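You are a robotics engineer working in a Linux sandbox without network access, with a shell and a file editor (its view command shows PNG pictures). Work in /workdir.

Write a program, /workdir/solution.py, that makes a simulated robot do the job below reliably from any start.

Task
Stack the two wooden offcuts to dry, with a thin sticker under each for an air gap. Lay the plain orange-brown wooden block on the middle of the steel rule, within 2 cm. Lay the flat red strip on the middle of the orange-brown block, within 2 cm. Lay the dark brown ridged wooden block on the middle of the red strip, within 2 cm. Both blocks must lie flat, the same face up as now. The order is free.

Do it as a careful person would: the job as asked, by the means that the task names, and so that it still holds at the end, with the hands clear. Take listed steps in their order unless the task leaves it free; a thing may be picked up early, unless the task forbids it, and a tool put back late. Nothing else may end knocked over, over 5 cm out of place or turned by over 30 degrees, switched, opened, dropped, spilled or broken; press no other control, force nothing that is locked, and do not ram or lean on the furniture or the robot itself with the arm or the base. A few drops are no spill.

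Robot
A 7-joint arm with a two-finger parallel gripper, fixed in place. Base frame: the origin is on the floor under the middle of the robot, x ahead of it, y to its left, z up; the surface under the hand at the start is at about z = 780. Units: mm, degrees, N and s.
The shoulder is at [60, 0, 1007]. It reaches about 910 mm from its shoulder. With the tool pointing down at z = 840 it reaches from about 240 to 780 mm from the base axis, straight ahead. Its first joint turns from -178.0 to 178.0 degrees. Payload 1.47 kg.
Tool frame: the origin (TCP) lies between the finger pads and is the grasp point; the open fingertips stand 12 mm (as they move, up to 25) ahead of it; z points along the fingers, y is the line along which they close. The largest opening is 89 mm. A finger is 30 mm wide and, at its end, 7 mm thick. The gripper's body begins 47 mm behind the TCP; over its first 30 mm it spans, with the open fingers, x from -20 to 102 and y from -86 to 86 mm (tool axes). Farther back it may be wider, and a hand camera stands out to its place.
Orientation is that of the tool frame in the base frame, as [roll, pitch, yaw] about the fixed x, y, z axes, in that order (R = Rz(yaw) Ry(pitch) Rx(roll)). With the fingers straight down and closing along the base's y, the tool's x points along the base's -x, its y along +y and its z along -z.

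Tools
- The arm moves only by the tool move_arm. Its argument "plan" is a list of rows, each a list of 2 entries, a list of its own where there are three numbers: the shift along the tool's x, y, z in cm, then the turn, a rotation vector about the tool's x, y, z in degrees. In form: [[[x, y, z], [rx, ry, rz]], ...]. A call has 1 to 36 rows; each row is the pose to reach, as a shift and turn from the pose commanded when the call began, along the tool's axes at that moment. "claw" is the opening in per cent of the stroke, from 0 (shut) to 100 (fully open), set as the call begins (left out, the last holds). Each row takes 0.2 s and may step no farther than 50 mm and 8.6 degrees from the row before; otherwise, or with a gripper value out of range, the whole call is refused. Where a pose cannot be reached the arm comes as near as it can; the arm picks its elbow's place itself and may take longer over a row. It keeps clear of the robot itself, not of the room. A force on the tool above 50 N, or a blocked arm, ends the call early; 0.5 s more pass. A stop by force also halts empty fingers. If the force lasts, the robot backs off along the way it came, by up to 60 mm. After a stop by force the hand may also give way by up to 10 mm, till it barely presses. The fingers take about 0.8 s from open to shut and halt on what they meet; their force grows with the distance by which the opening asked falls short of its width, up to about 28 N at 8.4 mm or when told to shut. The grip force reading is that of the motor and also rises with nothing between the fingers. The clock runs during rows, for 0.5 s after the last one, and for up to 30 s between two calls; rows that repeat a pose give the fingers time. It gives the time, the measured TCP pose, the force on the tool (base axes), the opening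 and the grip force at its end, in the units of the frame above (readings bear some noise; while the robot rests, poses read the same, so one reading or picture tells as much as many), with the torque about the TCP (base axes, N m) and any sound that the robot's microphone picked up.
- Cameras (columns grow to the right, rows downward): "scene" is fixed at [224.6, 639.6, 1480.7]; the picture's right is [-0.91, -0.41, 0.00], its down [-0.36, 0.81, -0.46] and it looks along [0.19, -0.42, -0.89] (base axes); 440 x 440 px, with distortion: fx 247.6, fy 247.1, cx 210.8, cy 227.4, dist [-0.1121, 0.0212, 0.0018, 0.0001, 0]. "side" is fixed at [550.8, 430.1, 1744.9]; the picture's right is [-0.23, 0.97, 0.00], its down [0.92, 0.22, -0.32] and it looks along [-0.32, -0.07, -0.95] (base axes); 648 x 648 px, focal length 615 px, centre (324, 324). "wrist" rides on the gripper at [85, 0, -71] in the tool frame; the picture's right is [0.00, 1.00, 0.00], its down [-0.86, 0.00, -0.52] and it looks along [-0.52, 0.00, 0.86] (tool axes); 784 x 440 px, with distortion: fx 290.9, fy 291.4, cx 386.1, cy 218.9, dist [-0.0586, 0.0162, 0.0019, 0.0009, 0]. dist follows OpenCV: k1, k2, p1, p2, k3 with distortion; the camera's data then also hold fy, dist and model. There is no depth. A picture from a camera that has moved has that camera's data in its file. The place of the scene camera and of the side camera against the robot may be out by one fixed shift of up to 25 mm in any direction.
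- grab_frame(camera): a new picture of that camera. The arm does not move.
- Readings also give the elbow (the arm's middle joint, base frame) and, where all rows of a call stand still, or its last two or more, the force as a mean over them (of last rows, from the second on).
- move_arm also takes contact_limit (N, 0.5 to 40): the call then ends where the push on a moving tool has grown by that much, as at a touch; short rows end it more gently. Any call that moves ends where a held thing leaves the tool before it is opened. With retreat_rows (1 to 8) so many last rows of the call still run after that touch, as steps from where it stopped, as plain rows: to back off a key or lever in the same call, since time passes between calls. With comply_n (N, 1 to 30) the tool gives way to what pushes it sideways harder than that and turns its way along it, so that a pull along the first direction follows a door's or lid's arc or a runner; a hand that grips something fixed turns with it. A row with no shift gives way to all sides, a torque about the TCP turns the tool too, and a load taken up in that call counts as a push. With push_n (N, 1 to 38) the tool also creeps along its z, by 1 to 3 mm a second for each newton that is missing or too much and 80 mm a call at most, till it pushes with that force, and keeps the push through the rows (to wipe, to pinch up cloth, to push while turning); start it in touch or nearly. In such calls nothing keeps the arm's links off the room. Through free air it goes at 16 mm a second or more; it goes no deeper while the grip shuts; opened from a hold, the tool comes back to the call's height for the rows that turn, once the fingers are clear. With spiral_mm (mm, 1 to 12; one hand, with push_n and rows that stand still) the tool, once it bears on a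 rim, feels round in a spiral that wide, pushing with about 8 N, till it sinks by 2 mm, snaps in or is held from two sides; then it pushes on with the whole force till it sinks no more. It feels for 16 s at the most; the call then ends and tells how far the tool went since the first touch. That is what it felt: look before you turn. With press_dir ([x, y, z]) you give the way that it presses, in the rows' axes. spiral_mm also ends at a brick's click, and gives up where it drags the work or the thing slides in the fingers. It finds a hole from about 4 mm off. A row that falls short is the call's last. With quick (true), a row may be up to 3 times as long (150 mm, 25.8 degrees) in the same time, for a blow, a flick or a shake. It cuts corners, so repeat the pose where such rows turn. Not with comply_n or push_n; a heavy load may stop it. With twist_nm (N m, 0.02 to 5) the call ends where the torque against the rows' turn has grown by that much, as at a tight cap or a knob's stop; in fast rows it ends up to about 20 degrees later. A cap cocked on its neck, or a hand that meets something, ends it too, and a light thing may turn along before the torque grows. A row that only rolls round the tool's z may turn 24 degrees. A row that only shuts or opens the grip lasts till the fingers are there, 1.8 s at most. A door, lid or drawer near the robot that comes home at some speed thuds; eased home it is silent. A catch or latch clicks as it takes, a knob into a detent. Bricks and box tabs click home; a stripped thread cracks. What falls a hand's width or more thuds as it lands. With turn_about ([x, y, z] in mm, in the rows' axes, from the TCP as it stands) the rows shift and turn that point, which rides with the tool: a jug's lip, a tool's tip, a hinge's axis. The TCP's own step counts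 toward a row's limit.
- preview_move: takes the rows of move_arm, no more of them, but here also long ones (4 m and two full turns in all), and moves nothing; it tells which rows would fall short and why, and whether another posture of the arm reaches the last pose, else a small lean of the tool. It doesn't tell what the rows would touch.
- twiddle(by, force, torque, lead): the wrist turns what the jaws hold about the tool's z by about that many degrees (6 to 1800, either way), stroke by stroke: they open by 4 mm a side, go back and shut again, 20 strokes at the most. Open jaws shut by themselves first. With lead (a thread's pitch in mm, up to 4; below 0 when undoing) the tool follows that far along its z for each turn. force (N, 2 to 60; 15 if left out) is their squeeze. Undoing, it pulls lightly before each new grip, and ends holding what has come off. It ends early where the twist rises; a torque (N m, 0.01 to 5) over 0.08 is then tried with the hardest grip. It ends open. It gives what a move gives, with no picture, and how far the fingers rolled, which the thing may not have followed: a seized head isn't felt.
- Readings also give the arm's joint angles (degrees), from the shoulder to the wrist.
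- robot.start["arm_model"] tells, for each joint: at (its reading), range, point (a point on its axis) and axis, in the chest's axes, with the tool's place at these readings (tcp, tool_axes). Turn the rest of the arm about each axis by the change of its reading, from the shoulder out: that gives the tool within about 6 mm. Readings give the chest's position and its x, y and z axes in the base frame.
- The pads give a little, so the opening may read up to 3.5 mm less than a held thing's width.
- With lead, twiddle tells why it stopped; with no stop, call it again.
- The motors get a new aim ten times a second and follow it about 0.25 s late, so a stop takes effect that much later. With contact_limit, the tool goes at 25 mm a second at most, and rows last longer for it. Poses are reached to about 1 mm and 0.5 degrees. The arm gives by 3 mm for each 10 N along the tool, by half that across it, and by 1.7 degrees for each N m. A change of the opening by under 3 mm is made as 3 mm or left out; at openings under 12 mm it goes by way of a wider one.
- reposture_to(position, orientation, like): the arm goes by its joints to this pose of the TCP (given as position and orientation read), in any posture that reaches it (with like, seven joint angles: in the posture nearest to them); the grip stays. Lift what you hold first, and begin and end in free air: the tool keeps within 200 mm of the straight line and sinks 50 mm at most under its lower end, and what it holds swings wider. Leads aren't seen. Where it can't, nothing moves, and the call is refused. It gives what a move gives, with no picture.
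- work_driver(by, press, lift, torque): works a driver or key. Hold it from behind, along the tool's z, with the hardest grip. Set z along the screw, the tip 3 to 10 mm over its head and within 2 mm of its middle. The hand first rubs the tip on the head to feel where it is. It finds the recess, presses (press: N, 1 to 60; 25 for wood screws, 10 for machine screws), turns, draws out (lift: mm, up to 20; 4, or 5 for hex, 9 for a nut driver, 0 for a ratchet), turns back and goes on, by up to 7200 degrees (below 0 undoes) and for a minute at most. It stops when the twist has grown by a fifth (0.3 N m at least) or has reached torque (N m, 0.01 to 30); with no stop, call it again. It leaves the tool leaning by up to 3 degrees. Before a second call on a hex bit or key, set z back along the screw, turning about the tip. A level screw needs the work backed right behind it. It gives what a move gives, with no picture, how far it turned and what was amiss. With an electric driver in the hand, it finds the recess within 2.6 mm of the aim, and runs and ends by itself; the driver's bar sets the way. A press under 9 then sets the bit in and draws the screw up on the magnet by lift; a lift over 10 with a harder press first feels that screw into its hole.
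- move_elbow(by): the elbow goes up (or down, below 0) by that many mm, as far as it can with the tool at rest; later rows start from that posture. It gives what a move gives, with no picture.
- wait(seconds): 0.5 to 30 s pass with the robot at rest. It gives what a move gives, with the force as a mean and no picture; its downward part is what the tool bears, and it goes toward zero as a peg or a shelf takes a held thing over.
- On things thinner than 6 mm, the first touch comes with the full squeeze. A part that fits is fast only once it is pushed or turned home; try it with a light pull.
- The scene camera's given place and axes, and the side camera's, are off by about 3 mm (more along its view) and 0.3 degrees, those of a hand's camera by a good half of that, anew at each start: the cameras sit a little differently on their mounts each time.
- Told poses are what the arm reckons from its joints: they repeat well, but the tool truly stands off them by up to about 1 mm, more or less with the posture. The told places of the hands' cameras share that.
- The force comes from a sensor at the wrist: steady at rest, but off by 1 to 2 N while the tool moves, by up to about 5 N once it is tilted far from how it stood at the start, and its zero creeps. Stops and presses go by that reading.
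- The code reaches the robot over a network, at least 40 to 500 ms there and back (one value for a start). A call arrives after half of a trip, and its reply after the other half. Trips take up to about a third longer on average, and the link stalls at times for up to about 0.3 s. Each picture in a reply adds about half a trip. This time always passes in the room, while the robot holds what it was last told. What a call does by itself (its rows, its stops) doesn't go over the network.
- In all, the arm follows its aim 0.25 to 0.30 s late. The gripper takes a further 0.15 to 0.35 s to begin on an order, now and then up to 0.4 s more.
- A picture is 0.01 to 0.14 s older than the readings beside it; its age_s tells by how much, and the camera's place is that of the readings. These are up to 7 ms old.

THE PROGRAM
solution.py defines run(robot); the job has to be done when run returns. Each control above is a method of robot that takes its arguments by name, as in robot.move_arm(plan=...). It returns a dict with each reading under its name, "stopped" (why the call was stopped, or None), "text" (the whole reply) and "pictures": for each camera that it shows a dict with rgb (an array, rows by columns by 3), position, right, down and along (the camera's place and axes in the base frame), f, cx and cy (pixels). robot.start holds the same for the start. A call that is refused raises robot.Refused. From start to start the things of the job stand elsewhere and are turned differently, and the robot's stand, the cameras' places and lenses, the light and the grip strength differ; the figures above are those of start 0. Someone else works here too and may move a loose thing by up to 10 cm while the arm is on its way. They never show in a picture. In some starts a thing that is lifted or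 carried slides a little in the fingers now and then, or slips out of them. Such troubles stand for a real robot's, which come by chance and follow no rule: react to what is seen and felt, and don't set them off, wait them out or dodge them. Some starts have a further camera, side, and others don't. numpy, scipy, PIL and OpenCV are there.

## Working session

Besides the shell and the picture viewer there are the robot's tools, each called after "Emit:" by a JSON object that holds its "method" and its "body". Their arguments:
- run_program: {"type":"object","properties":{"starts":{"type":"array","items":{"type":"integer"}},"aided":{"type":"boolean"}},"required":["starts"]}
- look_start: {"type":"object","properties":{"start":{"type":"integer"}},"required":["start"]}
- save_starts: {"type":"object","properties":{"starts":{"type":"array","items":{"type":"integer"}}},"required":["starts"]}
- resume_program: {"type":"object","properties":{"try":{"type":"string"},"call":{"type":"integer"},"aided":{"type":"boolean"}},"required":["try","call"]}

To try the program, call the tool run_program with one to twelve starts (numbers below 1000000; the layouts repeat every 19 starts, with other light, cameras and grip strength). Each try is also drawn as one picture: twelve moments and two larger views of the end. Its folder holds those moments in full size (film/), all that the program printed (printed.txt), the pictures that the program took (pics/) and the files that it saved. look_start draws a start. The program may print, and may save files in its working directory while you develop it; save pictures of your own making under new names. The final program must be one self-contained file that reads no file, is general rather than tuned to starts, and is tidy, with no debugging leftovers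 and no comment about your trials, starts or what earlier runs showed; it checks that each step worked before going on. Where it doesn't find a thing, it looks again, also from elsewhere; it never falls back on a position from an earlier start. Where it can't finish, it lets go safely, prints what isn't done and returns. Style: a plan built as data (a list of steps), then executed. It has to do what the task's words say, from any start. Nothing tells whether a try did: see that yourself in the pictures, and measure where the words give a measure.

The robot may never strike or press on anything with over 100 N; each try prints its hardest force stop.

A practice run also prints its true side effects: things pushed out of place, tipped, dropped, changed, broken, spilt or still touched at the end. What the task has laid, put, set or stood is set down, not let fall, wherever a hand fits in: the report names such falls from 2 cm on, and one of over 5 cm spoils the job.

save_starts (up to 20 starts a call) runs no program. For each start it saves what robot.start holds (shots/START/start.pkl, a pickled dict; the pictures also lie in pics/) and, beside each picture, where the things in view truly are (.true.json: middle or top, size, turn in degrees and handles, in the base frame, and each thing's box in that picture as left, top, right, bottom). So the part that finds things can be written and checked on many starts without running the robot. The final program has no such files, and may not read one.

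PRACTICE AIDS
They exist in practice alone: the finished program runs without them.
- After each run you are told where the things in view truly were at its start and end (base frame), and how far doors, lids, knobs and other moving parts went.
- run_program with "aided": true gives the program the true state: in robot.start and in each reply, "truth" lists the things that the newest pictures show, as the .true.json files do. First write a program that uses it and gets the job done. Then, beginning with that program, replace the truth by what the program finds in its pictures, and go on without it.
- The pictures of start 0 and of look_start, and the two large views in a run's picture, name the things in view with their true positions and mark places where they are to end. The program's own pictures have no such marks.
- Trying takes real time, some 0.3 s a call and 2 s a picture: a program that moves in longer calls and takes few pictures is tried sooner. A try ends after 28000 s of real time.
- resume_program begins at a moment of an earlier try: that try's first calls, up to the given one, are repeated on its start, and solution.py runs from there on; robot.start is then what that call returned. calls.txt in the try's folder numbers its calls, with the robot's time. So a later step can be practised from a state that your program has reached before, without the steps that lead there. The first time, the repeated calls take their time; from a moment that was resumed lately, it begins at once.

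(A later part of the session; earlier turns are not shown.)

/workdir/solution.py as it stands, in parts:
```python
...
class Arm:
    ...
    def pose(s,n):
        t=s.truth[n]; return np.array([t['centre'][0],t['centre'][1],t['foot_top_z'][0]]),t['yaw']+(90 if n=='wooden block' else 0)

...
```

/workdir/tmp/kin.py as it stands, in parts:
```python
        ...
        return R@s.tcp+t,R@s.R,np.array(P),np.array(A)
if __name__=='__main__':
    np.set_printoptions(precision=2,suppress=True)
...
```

```bash
cd /workdir; sed -e 's/stopped in row/STOP/; s/: the force on the tool changed.*//' runs/004_start4/log.txt | cut -c1-230 | sed -n '8,75p'; cat > tmp/mont.py <<'EOF'
import sys,glob,pickle,cv2,numpy as np
def mont(ims,cols,w,out):
    ims=[cv2.resize(i,(w,int(i.shape[0]*w/i.shape[1])),interpolation=cv2.INTER_AREA) for i in ims]
    while len(ims)%cols: ims.append(ims[0]*0)
    cv2.imwrite(out,np.vstack([np.hstack(ims[i:i+cols]) for i in range(0,len(ims),cols)]))
if __name__=='__main__':
    ims=[]
    for f in sorted(glob.glob(sys.argv[1]+'/g*.pkl')):
        g=pickle.load(open(f,'rb')); im=g['pic']['rgb'][:,:,::-1].copy(); cv2.putText(im,f[-7:-4]+' '+g['tag'],(5,25),0,0.9,(0,255,0),2); ims.append(im)
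    mont(ims,4,420,'tmp/a.png')
EOF
python3 tmp/mont.py runs/004_start4
```

```text
snap 1 survey
go [448. 288. 970.] 41 0 | 9.3 [447.3, 288.9, 970.6] [180.0, -0.4, 41.2] F [0.0, 0.0, -0.1] w 88.7 0.0 [23, 2, 14, 114, -1, 64, -4] []
snap 2 rule
go [447. 289. 971.] 41 0 | 10.6 [446.8, 289.1, 970.6] [180.0, -0.4, 41.2] F [-0.1, -0.1, -0.1] w 88.7 0.2 [23, 2, 14, 114, -1, 64, -4] []
go [ 93. 564. 895.] 135 0 | 14.8 [95.3, 565.1, 895.4] [-179.6, 0.2, 134.6] F [0.0, 0.1, -0.1] w 88.7 0.1 [55, 27, 38, 99, -18, 61, -36] []
snap 3 hover wooden block
go [ 93. 564. 849.] 135 0 | 16.3 [92.6, 563.6, 849.0] [179.9, 0.1, 135.1] F [-0.1, 0.0, 0.2] w 76.0 0.1 [56, 30, 36, 103, -22, 54, -34] []
go [ 93. 564. 806.] 135 0 | 18.8 [92.7, 564.4, 805.6] [-179.9, -0.4, 135.1] F [0.0, 0.1, 0.1] w 76.0 0.1 [57, 34, 34, 104, -24, 49, -33] []
grip 0 | 20.8 [92.6, 564.3, 805.8] [-179.9, -0.4, 135.1] F [0.0, 0.4, 0.0] w 60.0 27.2 [57, 34, 34, 104, -24, 49, -33] []
go [ 93. 564. 861.] 135 0 | 22.3 [92.8, 564.9, 860.5] [-180.0, -0.1, 135.1] F [-0.1, 0.0, -0.2] w 26.4 2.2 [55, 30, 37, 102, -21, 56, -35] ['STOP 4: the held thing left the tool; the commanded pose is now the measured one']
snap 4 held wooden block
grip 89 | 24.4 [92.8, 565.0, 860.6] [180.0, -0.1, 135.2] F [-0.1, 0.0, 0.2] w 88.7 0.0 [55, 30, 37, 102, -21, 56, -35] []
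go [ 93. 565. 900.] 135 0 | 25.4 [92.9, 565.1, 899.9] [179.9, -0.1, 135.2] F [-0.2, 0.0, 0.0] w 88.7 0.1 [54, 26, 38, 99, -18, 60, -36] []
go [ 92. 565. 895.] 135 0 | 26.5 [91.9, 565.2, 895.0] [-180.0, -0.1, 135.1] F [0.0, 0.1, 0.2] w 88.7 0.1 [54, 27, 38, 100, -19, 60, -36] []
snap 5 hover wooden block
go [ 92. 565. 849.] 135 0 | 28.0 [91.9, 564.4, 848.9] [-179.9, 0.1, 134.7] F [0.2, 0.1, 0.0] w 76.0 0.0 [56, 31, 36, 102, -22, 54, -34] []
go [ 92. 565. 806.] 135 0 | 30.4 [91.8, 565.3, 806.1] [-179.8, 0.1, 135.2] F [-0.2, 0.1, 0.2] w 76.0 0.0 [57, 35, 34, 103, -25, 50, -32] []
grip 0 | 32.4 [92.1, 565.4, 806.2] [-179.8, 0.1, 135.2] F [0.1, 0.3, 0.3] w 60.0 27.7 [57, 35, 34, 103, -25, 50, -32] []
go [ 92. 565. 861.] 135 0 | 33.9 [91.6, 564.9, 861.0] [179.7, 0.0, 135.2] F [-0.2, 0.2, -1.2] w 60.0 27.6 [55, 29, 37, 102, -21, 56, -34] []
    truth wooden block [92.0, 565.0, 852.0] 45.0 1
snap 6 held wooden block
go [407. 252. 861.] 41 0 | 38.7 [405.6, 250.7, 860.2] [-179.9, 0.0, 40.6] F [-0.1, 0.1, -1.1] w 60.0 27.4 [21, 1, 15, 135, 0, 44, -4] []
    truth wooden block [405.0, 250.0, 845.0] -49.0 0
snap 7 support wooden block
go [448. 288. 861.] -49 0 | 42.2 [448.1, 287.3, 860.9] [-180.0, 0.1, -48.8] F [-0.2, 0.0, -1.3] w 60.0 27.1 [26, 11, 11, 123, -2, 47, 87] []
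    truth wooden block [448.0, 287.0, 845.0] -139.0 0
snap 8 above wooden block
go [448. 288. 825.] -49 0 | 43.8 [448.1, 288.9, 824.7] [179.9, -0.1, -49.0] F [0.1, 0.1, -1.0] w 60.0 28.1 [27, 15, 10, 124, -4, 42, 88] []
    truth wooden block [448.0, 288.0, 809.0] -139.0 0
go [448. 288. 809.] -49 0 | 46.4 [447.8, 288.2, 814.8] [-180.0, 0.0, -49.0] F [0.1, 0.2, -0.2] w 60.0 27.8 [27, 16, 10, 125, -4, 40, 89] ['STOP 10
    truth wooden block [448.0, 288.0, 799.0] -139.0 0
grip 72 | 47.9 [447.6, 288.1, 814.8] [179.9, 0.0, -49.0] F [-0.7, -0.2, 0.1] w 72.1 0.0 [27, 16, 10, 125, -4, 40, 89] []
go [448. 288. 860.] -49 0 | 49.3 [447.7, 288.1, 860.0] [-180.0, 0.0, -49.0] F [-0.1, 0.1, -0.2] w 72.4 0.0 [26, 11, 10, 123, -3, 47, 88] []
    truth tag stand [533.0, 337.0, 795.0] 44.0 0
go [448. 288. 967.] 41 0 | 52.8 [447.8, 288.3, 967.1] [179.7, 0.0, 40.8] F [-0.1, 0.0, 0.1] w 88.7 0.0 [21, 3, 16, 114, -1, 64, -3] []
snap 9 laid wooden block
go [448. 288. 967.] 41 -0 | 54.0 [447.9, 287.9, 966.9] [-179.7, -0.3, 41.2] F [-0.3, 0.2, 0.0] w 88.7 0.1 [21, 2, 16, 114, 0, 63, -4] []
go [662. 335. 863.] 45 0 | 56.8 [662.6, 333.6, 862.5] [179.8, 0.1, 44.6] F [-0.2, 0.2, 0.0] w 88.7 0.0 [23, 53, 11, 56, -10, 72, -12] []
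snap 10 hover insulation strip
go [662. 335. 816.] 45 0 | 58.2 [661.3, 335.6, 815.0] [-179.9, 0.2, 44.9] F [0.1, 0.1, 0.0] w 46.1 0.0 [23, 55, 11, 59, -10, 66, -12] []
go [662. 335. 800.] 45 0 | 61.3 [662.1, 334.8, 804.1] [-179.9, -0.2, 45.4] F [-0.7, 0.1, 0.8] w 46.1 0.1 [23, 56, 11, 61, -10, 64, -12] ['STOP 11
grip 0 | 63.4 [662.4, 334.7, 805.5] [179.9, -0.3, 45.3] F [0.4, -0.4, 2.6] w 29.9 27.2 [23, 55, 11, 61, -10, 64, -12] []
go [662. 335. 859.] 45 0 | 65.0 [661.7, 335.0, 857.3] [-179.9, 0.0, 44.9] F [-0.3, 0.2, -0.1] w 29.9 27.9 [23, 53, 11, 57, -9, 71, -12] []
    truth insulation strip [662.0, 335.0, 833.0] 45.0 1
snap 11 held insulation strip
go [407. 252. 861.] 41 0 | 68.2 [406.9, 251.5, 861.8] [179.9, 0.2, 41.2] F [-0.1, 0.2, 0.0] w 29.9 27.8 [20, 1, 16, 134, -1, 45, -5] []
    truth insulation strip [407.0, 251.0, 838.0] 41.0 1
snap 12 support insulation strip
go [448. 288. 861.] 41 0 | 69.9 [448.1, 287.9, 861.6] [-180.0, -0.2, 40.7] F [-0.5, 0.2, -0.3] w 29.9 28.4 [21, 11, 16, 123, -4, 47, -1] []
    truth insulation strip [448.0, 288.0, 837.0] 40.0 0
snap 13 above insulation strip
go [448. 288. 853.] 41 0 | 71.2 [448.2, 288.0, 852.4] [179.9, 0.3, 41.2] F [0.0, 0.3, -0.1] w 29.9 27.5 [21, 12, 16, 123, -5, 46, -1] []
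    truth insulation strip [448.0, 288.0, 828.0] 41.0 1
go [448. 288. 837.] 41 0 | 73.9 [448.1, 287.9, 842.2] [-179.9, -0.2, 41.2] F [-0.3, 0.1, 0.7] w 29.9 27.7 [21, 13, 16, 124, -5, 44, -1] ['STOP 10
    truth insulation strip [449.0, 288.0, 818.0] 41.0 0
grip 42 | 75.2 [448.1, 287.9, 842.2] [-179.9, -0.2, 41.2] F [-0.2, 0.2, 0.0] w 42.0 0.1 [21, 13, 16, 124, -5, 44, -1] []
go [448. 288. 887.] 41 0 | 76.6 [448.1, 288.0, 887.0] [-179.9, 0.0, 40.7] F [-0.3, 0.1, -0.1] w 42.0 0.1 [20, 8, 17, 121, -3, 51, -2] []
go [448. 288. 910.] 41 0 | 78.3 [448.2, 287.6, 910.3] [-179.9, 0.0, 41.1] F [-0.2, 0.3, 0.3] w 88.7 0.1 [20, 6, 17, 119, -2, 55, -3] []
snap 14 laid insulation strip
go [448. 288. 910.] 41 -0 | 79.5 [448.1, 287.7, 910.2] [-179.9, 0.0, 41.1] F [-0.1, 0.4, 0.1] w 88.7 0.1 [20, 6, 17, 119, -2, 55, -3] []
go [533. 337. 890.] 44 0 | 81.2 [533.7, 337.2, 889.9] [179.7, 0.1, 44.1] F [-0.2, 0.0, -0.1] w 88.7 0.0 [22, 26, 16, 96, -8, 59, -3] []
snap 15 hover tag stand
go [533. 337. 844.] 44 0 | 82.7 [532.1, 337.0, 843.8] [-179.8, 0.3, 44.1] F [-0.1, 0.0, 0.3] w 76.0 0.0 [23, 30, 15, 99, -9, 53, -3] []
go [533. 337. 806.] 44 0 | 84.9 [533.3, 337.2, 806.0] [179.8, -0.3, 44.1] F [-0.4, 0.5, 0.1] w 76.0 0.1 [23, 33, 14, 101, -10, 48, -2] []
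grip 0 | 86.9 [533.5, 336.7, 805.8] [179.8, -0.3, 43.8] F [0.2, 0.4, 0.2] w 60.0 27.9 [23, 33, 14, 101, -10, 48, -2] []
go [533. 337. 861.] 44 0 | 88.4 [532.9, 337.3, 860.5] [-179.9, 0.0, 43.8] F [-0.1, 0.0, -1.4] w 60.0 27.8 [23, 28, 15, 98, -9, 55, -3] []
    truth insulation strip [447.0, 287.0, 818.0] 41.0 0
    truth tag stand [533.0, 337.0, 850.0] 44.0 0
```

View /workdir/tmp/a.png

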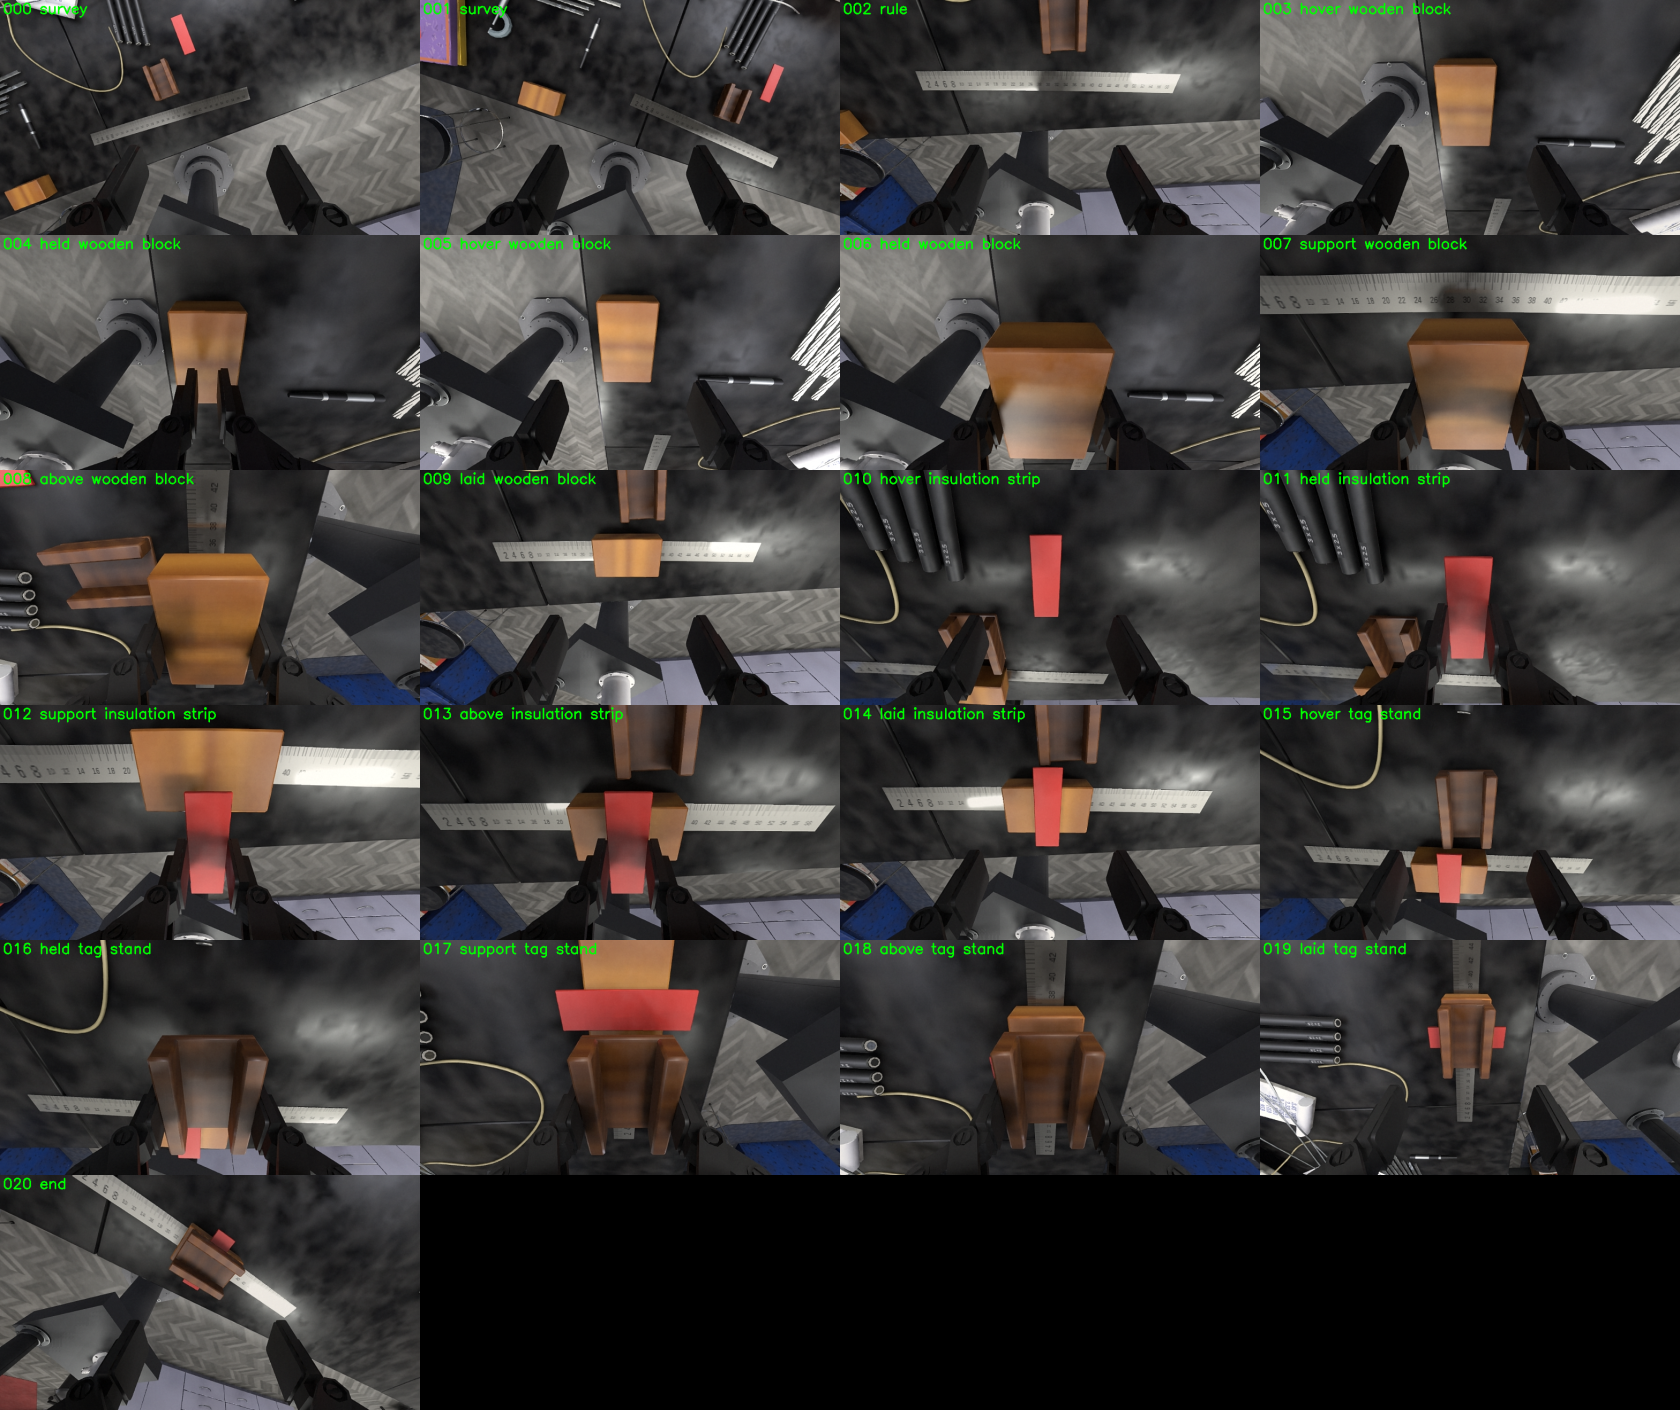

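Emit:
{"method": "run_program", "body": {"starts": [1,2,3,5,6,7,8,9,10,12,13,14], "aided": true}}

```text
start 1: the program ran to its end; ended at 91 s after 62 calls; force stops 0; side effects: none; picture: runs/005_start1/film.png
truly, at the start (base frame, mm): wooden block middle [-1.0, 625.0, 797.0], turned 45.0 degrees; steel rule middle [217.0, 448.0, 781.0], turned -49.0 degrees; insulation strip middle [602.0, 115.0, 781.0], turned 45.0 degrees; tag stand middle [420.0, 267.0, 795.0], turned 45.0 degrees; marker pen middle [195.0, 637.0, 785.0], turned 42.0 degrees
truly, at the end (base frame, mm): wooden block middle [217.0, 448.0, 799.0], turned -49.0 degrees; steel rule middle [217.0, 448.0, 781.0], turned -49.0 degrees; insulation strip middle [217.0, 448.0, 818.0], turned 131.0 degrees; tag stand middle [217.0, 448.0, 834.0], turned 41.0 degrees; marker pen middle [195.0, 637.0, 785.0], turned 42.0 degrees; charger lead middle [430.0, 649.0, 785.0]; black cable cutting middle [588.0, 538.0, 788.0], turned 38.0 degrees; black cable cutting middle [595.0, 515.0, 788.0], turned 38.0 degrees; black cable cutting middle [602.0, 491.0, 788.0], turned 38.0 degrees; hand micrometer middle [10.0, 780.0, 788.0], turned 33.0 degrees; bent wire middle [550.0, 690.0, 795.0], turned 45.0 degrees; black cable cutting middle [609.0, 469.0, 788.0], turned 38.0 degrees
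truly, parts that move: hand micrometer thimble turns from 0 (shut) to 360 (open) degrees: -0 at the start, -0 to -0 on the way, -0 at the end

start 2: the program ran to its end; ended at 110 s after 62 calls; force stops 0; side effects: none; picture: runs/005_start2/film.png
truly, at the start (base frame, mm): wooden block middle [20.0, 697.0, 797.0], turned 45.0 degrees; steel rule middle [252.0, 484.0, 781.0], turned -49.0 degrees; insulation strip middle [618.0, 290.0, 781.0], turned 45.0 degrees; tag stand middle [481.0, 392.0, 795.0], turned 45.0 degrees; marker pen middle [231.0, 672.0, 785.0], turned 42.0 degrees
truly, at the end (base frame, mm): wooden block middle [252.0, 484.0, 799.0], turned -49.0 degrees; steel rule middle [252.0, 484.0, 781.0], turned -49.0 degrees; insulation strip middle [252.0, 484.0, 818.0], turned 131.0 degrees; tag stand middle [253.0, 484.0, 834.0], turned 41.0 degrees; marker pen middle [231.0, 672.0, 785.0], turned 42.0 degrees; charger lead middle [465.0, 685.0, 785.0]; black cable cutting middle [623.0, 574.0, 788.0], turned 38.0 degrees; black cable cutting middle [630.0, 550.0, 788.0], turned 38.0 degrees; black cable cutting middle [637.0, 527.0, 788.0], turned 38.0 degrees; bent wire middle [585.0, 725.0, 795.0], turned 45.0 degrees; hand micrometer middle [45.0, 815.0, 788.0], turned 33.0 degrees; black cable cutting middle [645.0, 504.0, 788.0], turned 38.0 degrees
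truly, parts that move: hand micrometer thimble turns from 0 (shut) to 360 (open) degrees: -0 at the start, -0 to -0 on the way, -0 at the end; water bath power switch turns from 0 (shut) to 50 (open) degrees: -0 at the start, -0 to -0 on the way, -0 at the end

start 3: the program ran to its end; ended at 114 s after 84 calls; force stops 0; side effects: none; picture: runs/005_start3/film.png
truly, at the start (base frame, mm): wooden block middle [323.0, 506.0, 797.0], turned 45.0 degrees; steel rule middle [346.0, 308.0, 781.0], turned 145.0 degrees; insulation strip middle [681.0, 307.0, 781.0], turned 45.0 degrees; tag stand middle [399.0, 423.0, 795.0], turned 45.0 degrees; marker pen middle [301.0, 601.0, 785.0], turned 42.0 degrees
truly, at the end (base frame, mm): wooden block middle [349.0, 308.0, 799.0], turned -125.0 degrees; steel rule middle [348.0, 307.0, 781.0], turned 145.0 degrees; insulation strip middle [349.0, 307.0, 818.0], turned 55.0 degrees; tag stand middle [350.0, 306.0, 834.0], turned -35.0 degrees; marker pen middle [301.0, 601.0, 785.0], turned 42.0 degrees; charger lead middle [536.0, 614.0, 785.0]; black cable cutting middle [716.0, 433.0, 788.0], turned 38.0 degrees; black cable cutting middle [708.0, 456.0, 788.0], turned 38.0 degrees; black cable cutting middle [701.0, 479.0, 788.0], turned 38.0 degrees; black cable cutting middle [694.0, 503.0, 788.0], turned 38.0 degrees
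truly, parts that move: hand micrometer thimble turns from 0 (shut) to 360 (open) degrees: -0 at the start, -0 to -0 on the way, -0 at the end
lost in carry insulation strip 50.2
lost at lift tag stand 86.1

start 5: the program ran to its end; ended at 84 s after 62 calls; force stops 0; side effects: none; picture: runs/005_start5/film.png
truly, at the start (base frame, mm): wooden block middle [265.0, 538.0, 797.0], turned 45.0 degrees; steel rule middle [352.0, 352.0, 781.0], turned -47.0 degrees; insulation strip middle [580.0, 212.0, 781.0], turned 45.0 degrees; tag stand middle [486.0, 339.0, 795.0], turned 45.0 degrees
truly, at the end (base frame, mm): wooden block middle [352.0, 352.0, 799.0], turned 43.0 degrees; steel rule middle [352.0, 352.0, 781.0], turned -47.0 degrees; insulation strip middle [352.0, 352.0, 818.0], turned 43.0 degrees; tag stand middle [353.0, 352.0, 834.0], turned 133.0 degrees; marker pen middle [301.0, 672.0, 785.0], turned 42.0 degrees; charger lead middle [536.0, 685.0, 785.0]; black cable cutting middle [716.0, 504.0, 788.0], turned 38.0 degrees; black cable cutting middle [708.0, 527.0, 788.0], turned 38.0 degrees; black cable cutting middle [701.0, 550.0, 788.0], turned 38.0 degrees
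truly, parts that move: hand micrometer thimble turns from 0 (shut) to 360 (open) degrees: -0 at the start, -0 to -0 on the way, -0 at the end; register cupboard key turns from 0 (shut) to 90 (open) degrees: -0 at the start, -0 to -0 on the way, -0 at the end; register cupboard right door turns from 0 (shut) to 105 (open) degrees: 0 at the start, 0 to 0 on the way, 0 at the end; stationery cupboard left door turns from 0 (shut) to 105 (open) degrees: 0 at the start, 0 to 0 on the way, 0 at the end

start 6: the program ran to its end; ended at 125 s after 75 calls; force stops 0; side effects: none; picture: runs/005_start6/film.png
truly, at the start (base frame, mm): wooden block middle [406.0, 451.0, 797.0], turned 0.0 degrees; steel rule middle [471.0, 114.0, 781.0], turned -94.0 degrees; insulation strip middle [450.0, -443.0, 781.0], turned 0.0 degrees; tag stand middle [597.0, -149.0, 795.0], turned 0.0 degrees; marker pen middle [588.0, 262.0, 785.0], turned -3.0 degrees; charger lead middle [763.0, 105.0, 785.0]; black cable cutting middle [762.0, -149.0, 788.0], turned -7.0 degrees; black cable cutting middle [773.0, -128.0, 788.0], turned -7.0 degrees; black cable cutting middle [785.0, -107.0, 788.0], turned -7.0 degrees; black cable cutting middle [796.0, -85.0, 788.0], turned -7.0 degrees
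truly, at the end (base frame, mm): wooden block middle [471.0, 114.0, 799.0], turned -94.0 degrees; steel rule middle [471.0, 114.0, 781.0], turned -94.0 degrees; insulation strip middle [471.0, 114.0, 818.0], turned 86.0 degrees; tag stand middle [471.0, 114.0, 834.0], turned -4.0 degrees; marker pen middle [588.0, 262.0, 785.0], turned -3.0 degrees; charger lead middle [763.0, 105.0, 785.0]; black cable cutting middle [796.0, -85.0, 788.0], turned -7.0 degrees; black cable cutting middle [785.0, -107.0, 788.0], turned -7.0 degrees; black cable cutting middle [773.0, -128.0, 788.0], turned -7.0 degrees; bent wire middle [877.0, 49.0, 795.0], turned 0.0 degrees; hand micrometer middle [558.0, 495.0, 788.0], turned -12.0 degrees; black cable cutting middle [762.0, -149.0, 788.0], turned -7.0 degrees
truly, parts that move: hand micrometer thimble turns from 0 (shut) to 360 (open) degrees: -0 at the start, -0 to -0 on the way, -0 at the end; water bath thermostat dial turns from 0 (shut) to 180 (open) degrees: -0 at the start, -0 to -0 on the way, -0 at the end; register cupboard left door turns from 0 (shut) to 105 (open) degrees: 0 at the start, 0 to 0 on the way, 0 at the end; register cupboard right door turns from 0 (shut) to 105 (open) degrees: 0 at the start, 0 to 0 on the way, 0 at the end; stationery cupboard right door turns from 0 (shut) to 105 (open) degrees: 0 at the start, 0 to 0 on the way, 0 at the end; stationery cupboard left door turns from 0 (shut) to 105 (open) degrees: 0 at the start, 0 to 0 on the way, 0 at the end
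lost in carry insulation strip 58.1

start 7: the program ran to its end; ended at 111 s after 69 calls; force stops 0; side effects: none; picture: runs/005_start7/film.png
truly, at the start (base frame, mm): wooden block middle [33.0, 597.0, 797.0], turned 45.0 degrees; steel rule middle [252.0, 484.0, 781.0], turned -49.0 degrees; insulation strip middle [638.0, 423.0, 781.0], turned 45.0 degrees; tag stand middle [510.0, 363.0, 795.0], turned 45.0 degrees; marker pen middle [231.0, 672.0, 785.0], turned 42.0 degrees; charger lead middle [465.0, 685.0, 785.0]; black cable cutting middle [637.0, 527.0, 788.0], turned 38.0 degrees; black cable cutting middle [630.0, 550.0, 788.0], turned 38.0 degrees; black cable cutting middle [645.0, 504.0, 788.0], turned 38.0 degrees; black cable cutting middle [623.0, 574.0, 788.0], turned 38.0 degrees; bent wire middle [585.0, 725.0, 795.0], turned 45.0 degrees
truly, at the end (base frame, mm): wooden block middle [252.0, 485.0, 799.0], turned -49.0 degrees; steel rule middle [252.0, 484.0, 781.0], turned -49.0 degrees; insulation strip middle [253.0, 486.0, 818.0], turned 131.0 degrees; tag stand middle [253.0, 487.0, 834.0], turned 41.0 degrees; marker pen middle [231.0, 672.0, 785.0], turned 42.0 degrees; charger lead middle [465.0, 685.0, 785.0]; black cable cutting middle [623.0, 574.0, 788.0], turned 38.0 degrees; black cable cutting middle [630.0, 550.0, 788.0], turned 38.0 degrees; black cable cutting middle [637.0, 527.0, 788.0], turned 38.0 degrees; hand micrometer middle [45.0, 815.0, 788.0], turned 33.0 degrees; bent wire middle [585.0, 725.0, 795.0], turned 45.0 degrees; black cable cutting middle [645.0, 504.0, 788.0], turned 38.0 degrees
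truly, parts that move: hand micrometer thimble turns from 0 (shut) to 360 (open) degrees: -0 at the start, -0 to -0 on the way, -0 at the end; register cupboard right door turns from 0 (shut) to 105 (open) degrees: 0 at the start, 0 to 0 on the way, 0 at the end; register cupboard left door turns from 0 (shut) to 105 (open) degrees: 0 at the start, 0 to 0 on the way, 0 at the end; stationery cupboard left door turns from 0 (shut) to 105 (open) degrees: 0 at the start, 0 to 0 on the way, 0 at the end
missed wooden block 0.0

start 8: the program ran to its end; ended at 106 s after 71 calls; force stops 0; side effects: none; picture: runs/005_start8/film.png
truly, at the start (base frame, mm): wooden block middle [122.0, 627.0, 797.0], turned 45.0 degrees; steel rule middle [278.0, 356.0, 781.0], turned 134.0 degrees; insulation strip middle [620.0, 12.0, 781.0], turned 45.0 degrees; tag stand middle [529.0, 312.0, 795.0], turned 45.0 degrees; marker pen middle [231.0, 601.0, 785.0], turned 42.0 degrees
truly, at the end (base frame, mm): wooden block middle [279.0, 357.0, 799.0], turned -46.0 degrees; steel rule middle [278.0, 356.0, 781.0], turned 134.0 degrees; insulation strip middle [279.0, 357.0, 818.0], turned 134.0 degrees; tag stand middle [280.0, 357.0, 834.0], turned 44.0 degrees; marker pen middle [231.0, 601.0, 785.0], turned 42.0 degrees; charger lead middle [465.0, 614.0, 785.0]; black cable cutting middle [637.0, 456.0, 788.0], turned 38.0 degrees; black cable cutting middle [630.0, 479.0, 788.0], turned 38.0 degrees; black cable cutting middle [645.0, 433.0, 788.0], turned 38.0 degrees; black cable cutting middle [623.0, 503.0, 788.0], turned 38.0 degrees; bent wire middle [585.0, 655.0, 795.0], turned 45.0 degrees
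truly, parts that move: hand micrometer thimble turns from 0 (shut) to 360 (open) degrees: -0 at the start, -0 to -0 on the way, -0 at the end
lost at lift wooden block 20.1

start 9: the program ran to its end; ended at 108 s after 75 calls; force stops 0; side effects: none; picture: runs/005_start9/film.png
truly, at the start (base frame, mm): wooden block middle [76.0, 542.0, 797.0], turned 45.0 degrees; steel rule middle [333.0, 263.0, 781.0], turned 148.0 degrees; insulation strip middle [547.0, 68.0, 781.0], turned 45.0 degrees; tag stand middle [527.0, 320.0, 795.0], turned 45.0 degrees; marker pen middle [231.0, 601.0, 785.0], turned 42.0 degrees; charger lead middle [465.0, 614.0, 785.0]
truly, at the end (base frame, mm): wooden block middle [334.0, 262.0, 799.0], turned -32.0 degrees; steel rule middle [333.0, 263.0, 781.0], turned 148.0 degrees; insulation strip middle [332.0, 262.0, 818.0], turned -31.0 degrees; tag stand middle [332.0, 262.0, 834.0], turned 59.0 degrees; marker pen middle [231.0, 601.0, 785.0], turned 42.0 degrees; black cable cutting middle [645.0, 433.0, 788.0], turned 38.0 degrees; black cable cutting middle [637.0, 456.0, 788.0], turned 38.0 degrees; black cable cutting middle [630.0, 479.0, 788.0], turned 38.0 degrees; charger lead middle [465.0, 614.0, 785.0]; black cable cutting middle [623.0, 503.0, 788.0], turned 38.0 degrees
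truly, parts that move: hand micrometer thimble turns from 0 (shut) to 360 (open) degrees: -0 at the start, -0 to -0 on the way, -0 at the end
lost in carry insulation strip 53.5

start 10: the program ran to its end; ended at 172 s after 105 calls; force stops 0; side effects: none; picture: runs/005_start10/film.png
truly, at the start (base frame, mm): wooden block middle [239.0, 659.0, 797.0], turned 45.0 degrees; steel rule middle [376.0, 312.0, 781.0], turned 136.0 degrees; insulation strip middle [625.0, 48.0, 781.0], turned 45.0 degrees; tag stand middle [552.0, 297.0, 795.0], turned 45.0 degrees; marker pen middle [301.0, 601.0, 785.0], turned 42.0 degrees
truly, at the end (base frame, mm): wooden block middle [377.0, 312.0, 799.0], turned -44.0 degrees; steel rule middle [376.0, 312.0, 781.0], turned 136.0 degrees; insulation strip middle [377.0, 313.0, 818.0], turned 136.0 degrees; tag stand middle [377.0, 313.0, 834.0], turned 46.0 degrees; marker pen middle [301.0, 601.0, 785.0], turned 42.0 degrees; charger lead middle [536.0, 614.0, 785.0]; black cable cutting middle [716.0, 433.0, 788.0], turned 38.0 degrees; black cable cutting middle [708.0, 456.0, 788.0], turned 38.0 degrees; black cable cutting middle [701.0, 479.0, 788.0], turned 38.0 degrees; black cable cutting middle [694.0, 503.0, 788.0], turned 38.0 degrees
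truly, parts that move: hand micrometer thimble turns from 0 (shut) to 360 (open) degrees: -0 at the start, -0 to -0 on the way, -0 at the end
lost at lift wooden block 23.5
missed insulation strip 0.0
lost at lift insulation strip 79.4
lost above insulation strip 101.4

start 12: the program ran to its end; ended at 144 s after 97 calls; force stops 0; side effects: none; picture: runs/005_start12/film.png
truly, at the start (base frame, mm): wooden block middle [79.0, 558.0, 797.0], turned 45.0 degrees; steel rule middle [288.0, 448.0, 781.0], turned -49.0 degrees; insulation strip middle [557.0, 124.0, 781.0], turned 45.0 degrees; tag stand middle [511.0, 365.0, 795.0], turned 45.0 degrees; marker pen middle [266.0, 637.0, 785.0], turned 42.0 degrees; charger lead middle [501.0, 649.0, 785.0]; hand micrometer middle [80.0, 780.0, 788.0], turned 33.0 degrees
truly, at the end (base frame, mm): wooden block middle [290.0, 445.0, 799.0], turned -47.0 degrees; steel rule middle [290.0, 445.0, 781.0], turned -48.0 degrees; insulation strip middle [290.0, 446.0, 818.0], turned 133.0 degrees; tag stand middle [290.0, 447.0, 834.0], turned 43.0 degrees; marker pen middle [266.0, 637.0, 785.0], turned 42.0 degrees; charger lead middle [501.0, 649.0, 785.0]; black cable cutting middle [659.0, 538.0, 788.0], turned 38.0 degrees; black cable cutting middle [666.0, 515.0, 788.0], turned 38.0 degrees; black cable cutting middle [673.0, 491.0, 788.0], turned 38.0 degrees; bent wire middle [621.0, 690.0, 795.0], turned 45.0 degrees; black cable cutting middle [680.0, 469.0, 788.0], turned 38.0 degrees; hand micrometer middle [80.0, 780.0, 788.0], turned 33.0 degrees
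truly, parts that move: hand micrometer thimble turns from 0 (shut) to 360 (open) degrees: -0 at the start, -0 to -0 on the way, -0 at the end; register cupboard right door turns from 0 (shut) to 105 (open) degrees: 0 at the start, 0 to 0 on the way, 0 at the end; stationery cupboard left door turns from 0 (shut) to 105 (open) degrees: 0 at the start, 0 to 0 on the way, 0 at the end
lost at lift wooden block 22.4
lost in carry insulation strip 66.2
lost in carry insulation strip 84.5

start 13: the program ran to its end; ended at 101 s after 62 calls; force stops 0; side effects: none; picture: runs/005_start13/film.png
truly, at the start (base frame, mm): wooden block middle [137.0, 676.0, 797.0], turned 45.0 degrees; steel rule middle [342.0, 310.0, 781.0], turned -42.0 degrees; insulation strip middle [607.0, 177.0, 781.0], turned 45.0 degrees; tag stand middle [521.0, 375.0, 795.0], turned 45.0 degrees; marker pen middle [266.0, 637.0, 785.0], turned 42.0 degrees; charger lead middle [501.0, 649.0, 785.0]; black cable cutting middle [680.0, 469.0, 788.0], turned 38.0 degrees
truly, at the end (base frame, mm): wooden block middle [342.0, 310.0, 799.0], turned -42.0 degrees; steel rule middle [342.0, 310.0, 781.0], turned -42.0 degrees; insulation strip middle [342.0, 310.0, 818.0], turned -42.0 degrees; tag stand middle [342.0, 310.0, 834.0], turned 48.0 degrees; marker pen middle [266.0, 637.0, 785.0], turned 42.0 degrees; black cable cutting middle [680.0, 469.0, 788.0], turned 38.0 degrees; charger lead middle [501.0, 649.0, 785.0]; black cable cutting middle [673.0, 491.0, 788.0], turned 38.0 degrees; black cable cutting middle [666.0, 515.0, 788.0], turned 38.0 degrees; black cable cutting middle [659.0, 538.0, 788.0], turned 38.0 degrees
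truly, parts that move: hand micrometer thimble turns from 0 (shut) to 360 (open) degrees: -0 at the start, -0 to -0 on the way, -0 at the end; stationery cupboard left door turns from 0 (shut) to 105 (open) degrees: 0 at the start, 0 to 0 on the way, 0 at the end

start 14: the program ran to its end; ended at 100 s after 75 calls; force stops 0; side effects: none; picture: runs/005_start14/film.png
truly, at the start (base frame, mm): wooden block middle [44.0, 666.0, 797.0], turned 45.0 degrees; steel rule middle [323.0, 484.0, 781.0], turned -49.0 degrees; insulation strip middle [684.0, 173.0, 781.0], turned 45.0 degrees; tag stand middle [522.0, 303.0, 795.0], turned 45.0 degrees
truly, at the end (base frame, mm): wooden block middle [326.0, 485.0, 799.0], turned -48.0 degrees; steel rule middle [326.0, 485.0, 781.0], turned -49.0 degrees; insulation strip middle [326.0, 485.0, 818.0], turned 131.0 degrees; tag stand middle [326.0, 485.0, 834.0], turned 41.0 degrees; marker pen middle [301.0, 672.0, 785.0], turned 42.0 degrees; charger lead middle [536.0, 685.0, 785.0]; black cable cutting middle [694.0, 574.0, 788.0], turned 38.0 degrees; black cable cutting middle [701.0, 550.0, 788.0], turned 38.0 degrees; black cable cutting middle [708.0, 527.0, 788.0], turned 38.0 degrees; bent wire middle [656.0, 725.0, 795.0], turned 45.0 degrees; black cable cutting middle [716.0, 504.0, 788.0], turned 38.0 degrees; hand micrometer middle [116.0, 815.0, 788.0], turned 33.0 degrees
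truly, parts that move: hand micrometer thimble turns from 0 (shut) to 360 (open) degrees: -0 at the start, -0 to -0 on the way, -0 at the end; register cupboard left door turns from 0 (shut) to 105 (open) degrees: 0 at the start, 0 to 0 on the way, 0 at the end; register cupboard right door turns from 0 (shut) to 105 (open) degrees: 0 at the start, 0 to 0 on the way, 0 at the end; stationery cupboard left door turns from 0 (shut) to 105 (open) degrees: 0 at the start, 0 to 0 on the way, 0 at the end
lost in carry insulation strip 47.8
```

```bash
cd /workdir; cat > tmp/sh.sh <<'EOF'
sed -e 's/stopped in row/STOP/; s/: the force on the tool changed.*//; s/; the commanded pose.*//; s/\[-\?[0-9]*, -\?[0-9]*, -\?[0-9]*, -\?[0-9]*, -\?[0-9]*, -\?[0-9]*, -\?[0-9]*\]//; s/\[-\?1[78][0-9]\.[0-9], /[/'
EOF
for s in 3 6 10 12 14; do echo "=== $s"; grep -B3 -A2 -e 'left the tool' runs/005_start$s/log.txt | grep -v '^snap' | sh tmp/sh.sh| cut -c1-170; done; echo; grep -B8 -A3 'w 0.0 ' runs/005_start7/log.txt | sh tmp/sh.sh | cut -c1-250
```

```text
=== 3
go [681. 307. 858.] 45 0 | 46.9 [680.8, 307.4, 856.0] [0.0, 45.0] F [-0.4, 0.4, 0.4] w 29.9 27.8  []
    truth insulation strip [681.0, 306.0, 833.0] 45.0 0
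go [316. 263. 860.] 55 0 | 50.2 [359.6, 266.9, 860.2] [-0.2, 53.8] F [-0.4, 0.1, 0.5] w 0.0 22.6  ['STOP 14: the held thing left the tool
    truth insulation strip [417.0, 244.0, 783.0] 86.0 180
--
go [399. 423. 844.] 45 0 | 79.4 [398.2, 422.6, 844.4] [-0.3, 44.9] F [-0.2, 0.3, 0.3] w 75.5 0.1  []
go [399. 423. 806.] 45 0 | 81.7 [399.7, 423.7, 806.3] [0.1, 45.4] F [0.0, 0.3, 0.4] w 75.5 0.0  []
grip 0 | 83.6 [399.6, 423.6, 806.2] [0.1, 45.4] F [0.1, 0.3, 0.7] w 59.8 28.2  []
go [400. 424. 861.] 45 0 | 86.1 [399.7, 423.4, 860.8] [0.0, 44.9] F [-0.5, 0.1, 0.3] w 0.0 8.1  ['STOP 4: the held thing left the tool
    truth tag stand [397.0, 422.0, 795.0] 44.0 0
=== 6
go [ 450. -444.  858.] 0 0 | 55.8 [450.3, -443.3, 857.0] [0.1, 0.2] F [0.1, 0.0, -0.4] w 29.9 25.8  []
    truth insulation strip [449.0, -443.0, 834.0] 0.0 1
go [468.  60. 860.] 86 0 | 58.1 [454.3, -320.9, 856.6] [0.0, 21.2] F [0.2, 0.2, -0.1] w 0.0 19.6  ['STOP 6: the held thing left the tool
    truth insulation strip [452.0, -371.0, 781.0] 12.0 0
=== 10
go [239. 659. 849.] 135 0 | 17.1 [239.6, 658.7, 847.9] [0.5, 135.0] F [-0.3, -0.5, 0.4] w 75.8 0.1  []
go [239. 659. 806.] 135 0 | 19.8 [238.6, 659.2, 806.4] [-0.2, 135.0] F [-0.3, -0.5, -0.1] w 75.8 0.1  []
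grip 0 | 22.0 [239.3, 659.2, 806.3] [-0.2, 135.0] F [-0.3, -0.6, -0.1] w 59.9 28.0  []
go [239. 659. 861.] 135 0 | 23.5 [238.1, 659.3, 861.8] [0.0, 135.0] F [-0.2, 0.3, 0.4] w 34.4 2.2  ['STOP 4: the held thing left the tool
grip 89 | 26.0 [238.2, 659.3, 861.8] [0.0, 135.0] F [-0.2, -0.3, 0.2] w 88.8 0.1  []
--
go [697.   5. 816.] 22 0 | 73.1 [697.1, 5.0, 816.0] [-0.1, 21.7] F [-0.6, -0.6, 0.2] w 45.5 0.0  []
go [697.   5. 800.] 22 0 | 76.0 [697.0, 4.4, 804.6] [0.1, 22.2] F [0.4, -0.2, 0.3] w 45.5 0.0  ['STOP 11
grip 0 | 77.7 [697.8, 3.9, 806.0] [0.1, 22.1] F [-0.3, -1.5, 2.8] w 30.0 28.1  []
go [697.   4. 860.] 22 0 | 79.4 [696.2, 4.9, 857.9] [0.0, 22.1] F [-0.6, -0.7, 0.1] w 0.0 22.7  ['STOP 4: the held thing left the tool
grip 89 | 81.9 [696.2, 4.9, 857.7] [0.1, 22.1] F [-0.6, -0.7, 0.0] w 88.8 0.1  []
--
go [337. 350. 862.] -44 0 | 99.6 [337.8, 350.0, 862.2] [0.1, -43.9] F [-0.3, -0.3, -0.2] w 30.0 27.9  []
    truth insulation strip [337.0, 349.0, 838.0] -44.0 1
go [377. 312. 862.] -44 0 | 101.4 [376.3, 312.0, 861.8] [0.2, -43.8] F [-0.2, -0.5, 0.2] w 0.0 20.5  ['STOP 4: the held thing left the tool
    truth insulation strip [364.0, 331.0, 818.0] -46.0 0
=== 12
go [ 79. 558. 849.] 135 0 | 16.2 [79.4, 558.0, 848.2] [-0.2, 134.7] F [-0.2, 0.4, -0.2] w 75.9 0.1  []
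go [ 79. 558. 806.] 135 0 | 18.8 [79.1, 558.0, 806.2] [0.0, 135.2] F [-0.2, 0.7, -0.1] w 75.9 0.1  []
grip 0 | 20.9 [79.3, 558.0, 806.5] [0.1, 135.1] F [-0.2, 0.3, 0.0] w 60.1 27.9  []
go [ 79. 558. 861.] 135 0 | 22.4 [78.9, 558.3, 861.6] [-0.1, 135.1] F [-0.3, 0.3, -0.1] w 27.9 2.6  ['STOP 4: the held thing left the tool
grip 89 | 24.7 [78.8, 558.4, 861.7] [-0.1, 135.0] F [-0.5, 0.1, -0.6] w 88.9 0.0  []
--
go [557. 124. 859.] 45 0 | 63.5 [556.1, 123.2, 856.9] [0.0, 45.1] F [-0.2, 0.3, -0.5] w 29.9 28.1  []
    truth insulation strip [556.0, 124.0, 833.0] 45.0 0
go [323. 406. 861.] 131 0 | 66.2 [418.3, 291.1, 859.0] [0.3, 95.7] F [-0.1, 0.2, -0.5] w 0.0 19.9  ['STOP 9: the held thing left the tool
    truth insulation strip [449.0, 250.0, 782.0] 76.0 1
--
go [450. 250. 860.] 76 0 | 82.8 [449.5, 250.2, 859.0] [-0.1, 76.0] F [-0.2, 0.6, -0.6] w 29.9 27.9  []
    truth insulation strip [449.0, 250.0, 836.0] 76.0 3
go [325. 407. 862.] 131 0 | 84.5 [406.5, 304.2, 860.3] [0.3, 95.2] F [0.1, 0.3, -0.3] w 0.0 21.6  ['STOP 4: the held thing left the tool
    truth insulation strip [438.0, 269.0, 783.0] 76.0 2
=== 14
go [684. 173. 858.] 45 0 | 43.9 [683.9, 172.7, 856.8] [0.4, 45.0] F [0.2, -0.1, -0.6] w 30.1 28.4  []
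    truth insulation strip [683.0, 172.0, 833.0] 45.0 1
go [359. 441. 860.] 131 0 | 47.8 [370.5, 431.9, 860.1] [0.1, 128.2] F [0.3, 0.2, -0.2] w 0.0 20.8  ['STOP 17: the held thing left the tool
    truth insulation strip [411.0, 399.0, 783.0] 118.0 0

go [252. 484. 970.] 41 0 | 8.6 [253.7, 483.4, 968.7] [0.1, 40.9] F [0.4, 0.1, -0.4] w 88.8 0.1  []
snap 2 rule
go [254. 483. 969.] 41 -0 | 10.3 [253.6, 483.4, 968.8] [0.1, 41.0] F [0.4, 0.0, -0.1] w 88.8 0.0  []
go [ 33. 597. 895.] 135 0 | 14.0 [32.6, 597.2, 894.8] [0.2, 135.0] F [0.4, 0.1, 0.0] w 88.8 0.0  []
snap 3 hover wooden block
go [ 33. 597. 849.] 135 0 | 15.9 [32.8, 597.1, 848.9] [0.0, 135.0] F [0.2, 0.3, -0.1] w 76.1 0.0  []
    truth wooden block [17.0, 663.0, 797.0] 50.0 0
go [ 33. 597. 806.] 135 0 | 17.9 [32.2, 597.4, 831.7] [0.0, 135.0] F [0.0, 0.0, 0.7] w 76.1 0.0  ['STOP 6
grip 0 | 19.9 [32.9, 599.7, 839.2] [-0.5, 134.8] F [0.4, 0.1, 9.3] w 0.0 21.6  []
    truth wooden block [6.0, 655.0, 797.0] 52.0 0
grip 76 | 22.1 [32.9, 599.7, 838.4] [-0.5, 134.8] F [0.2, -0.1, -0.3] w 76.3 0.0  []
    truth wooden block [6.0, 656.0, 797.0] 53.0 0
```

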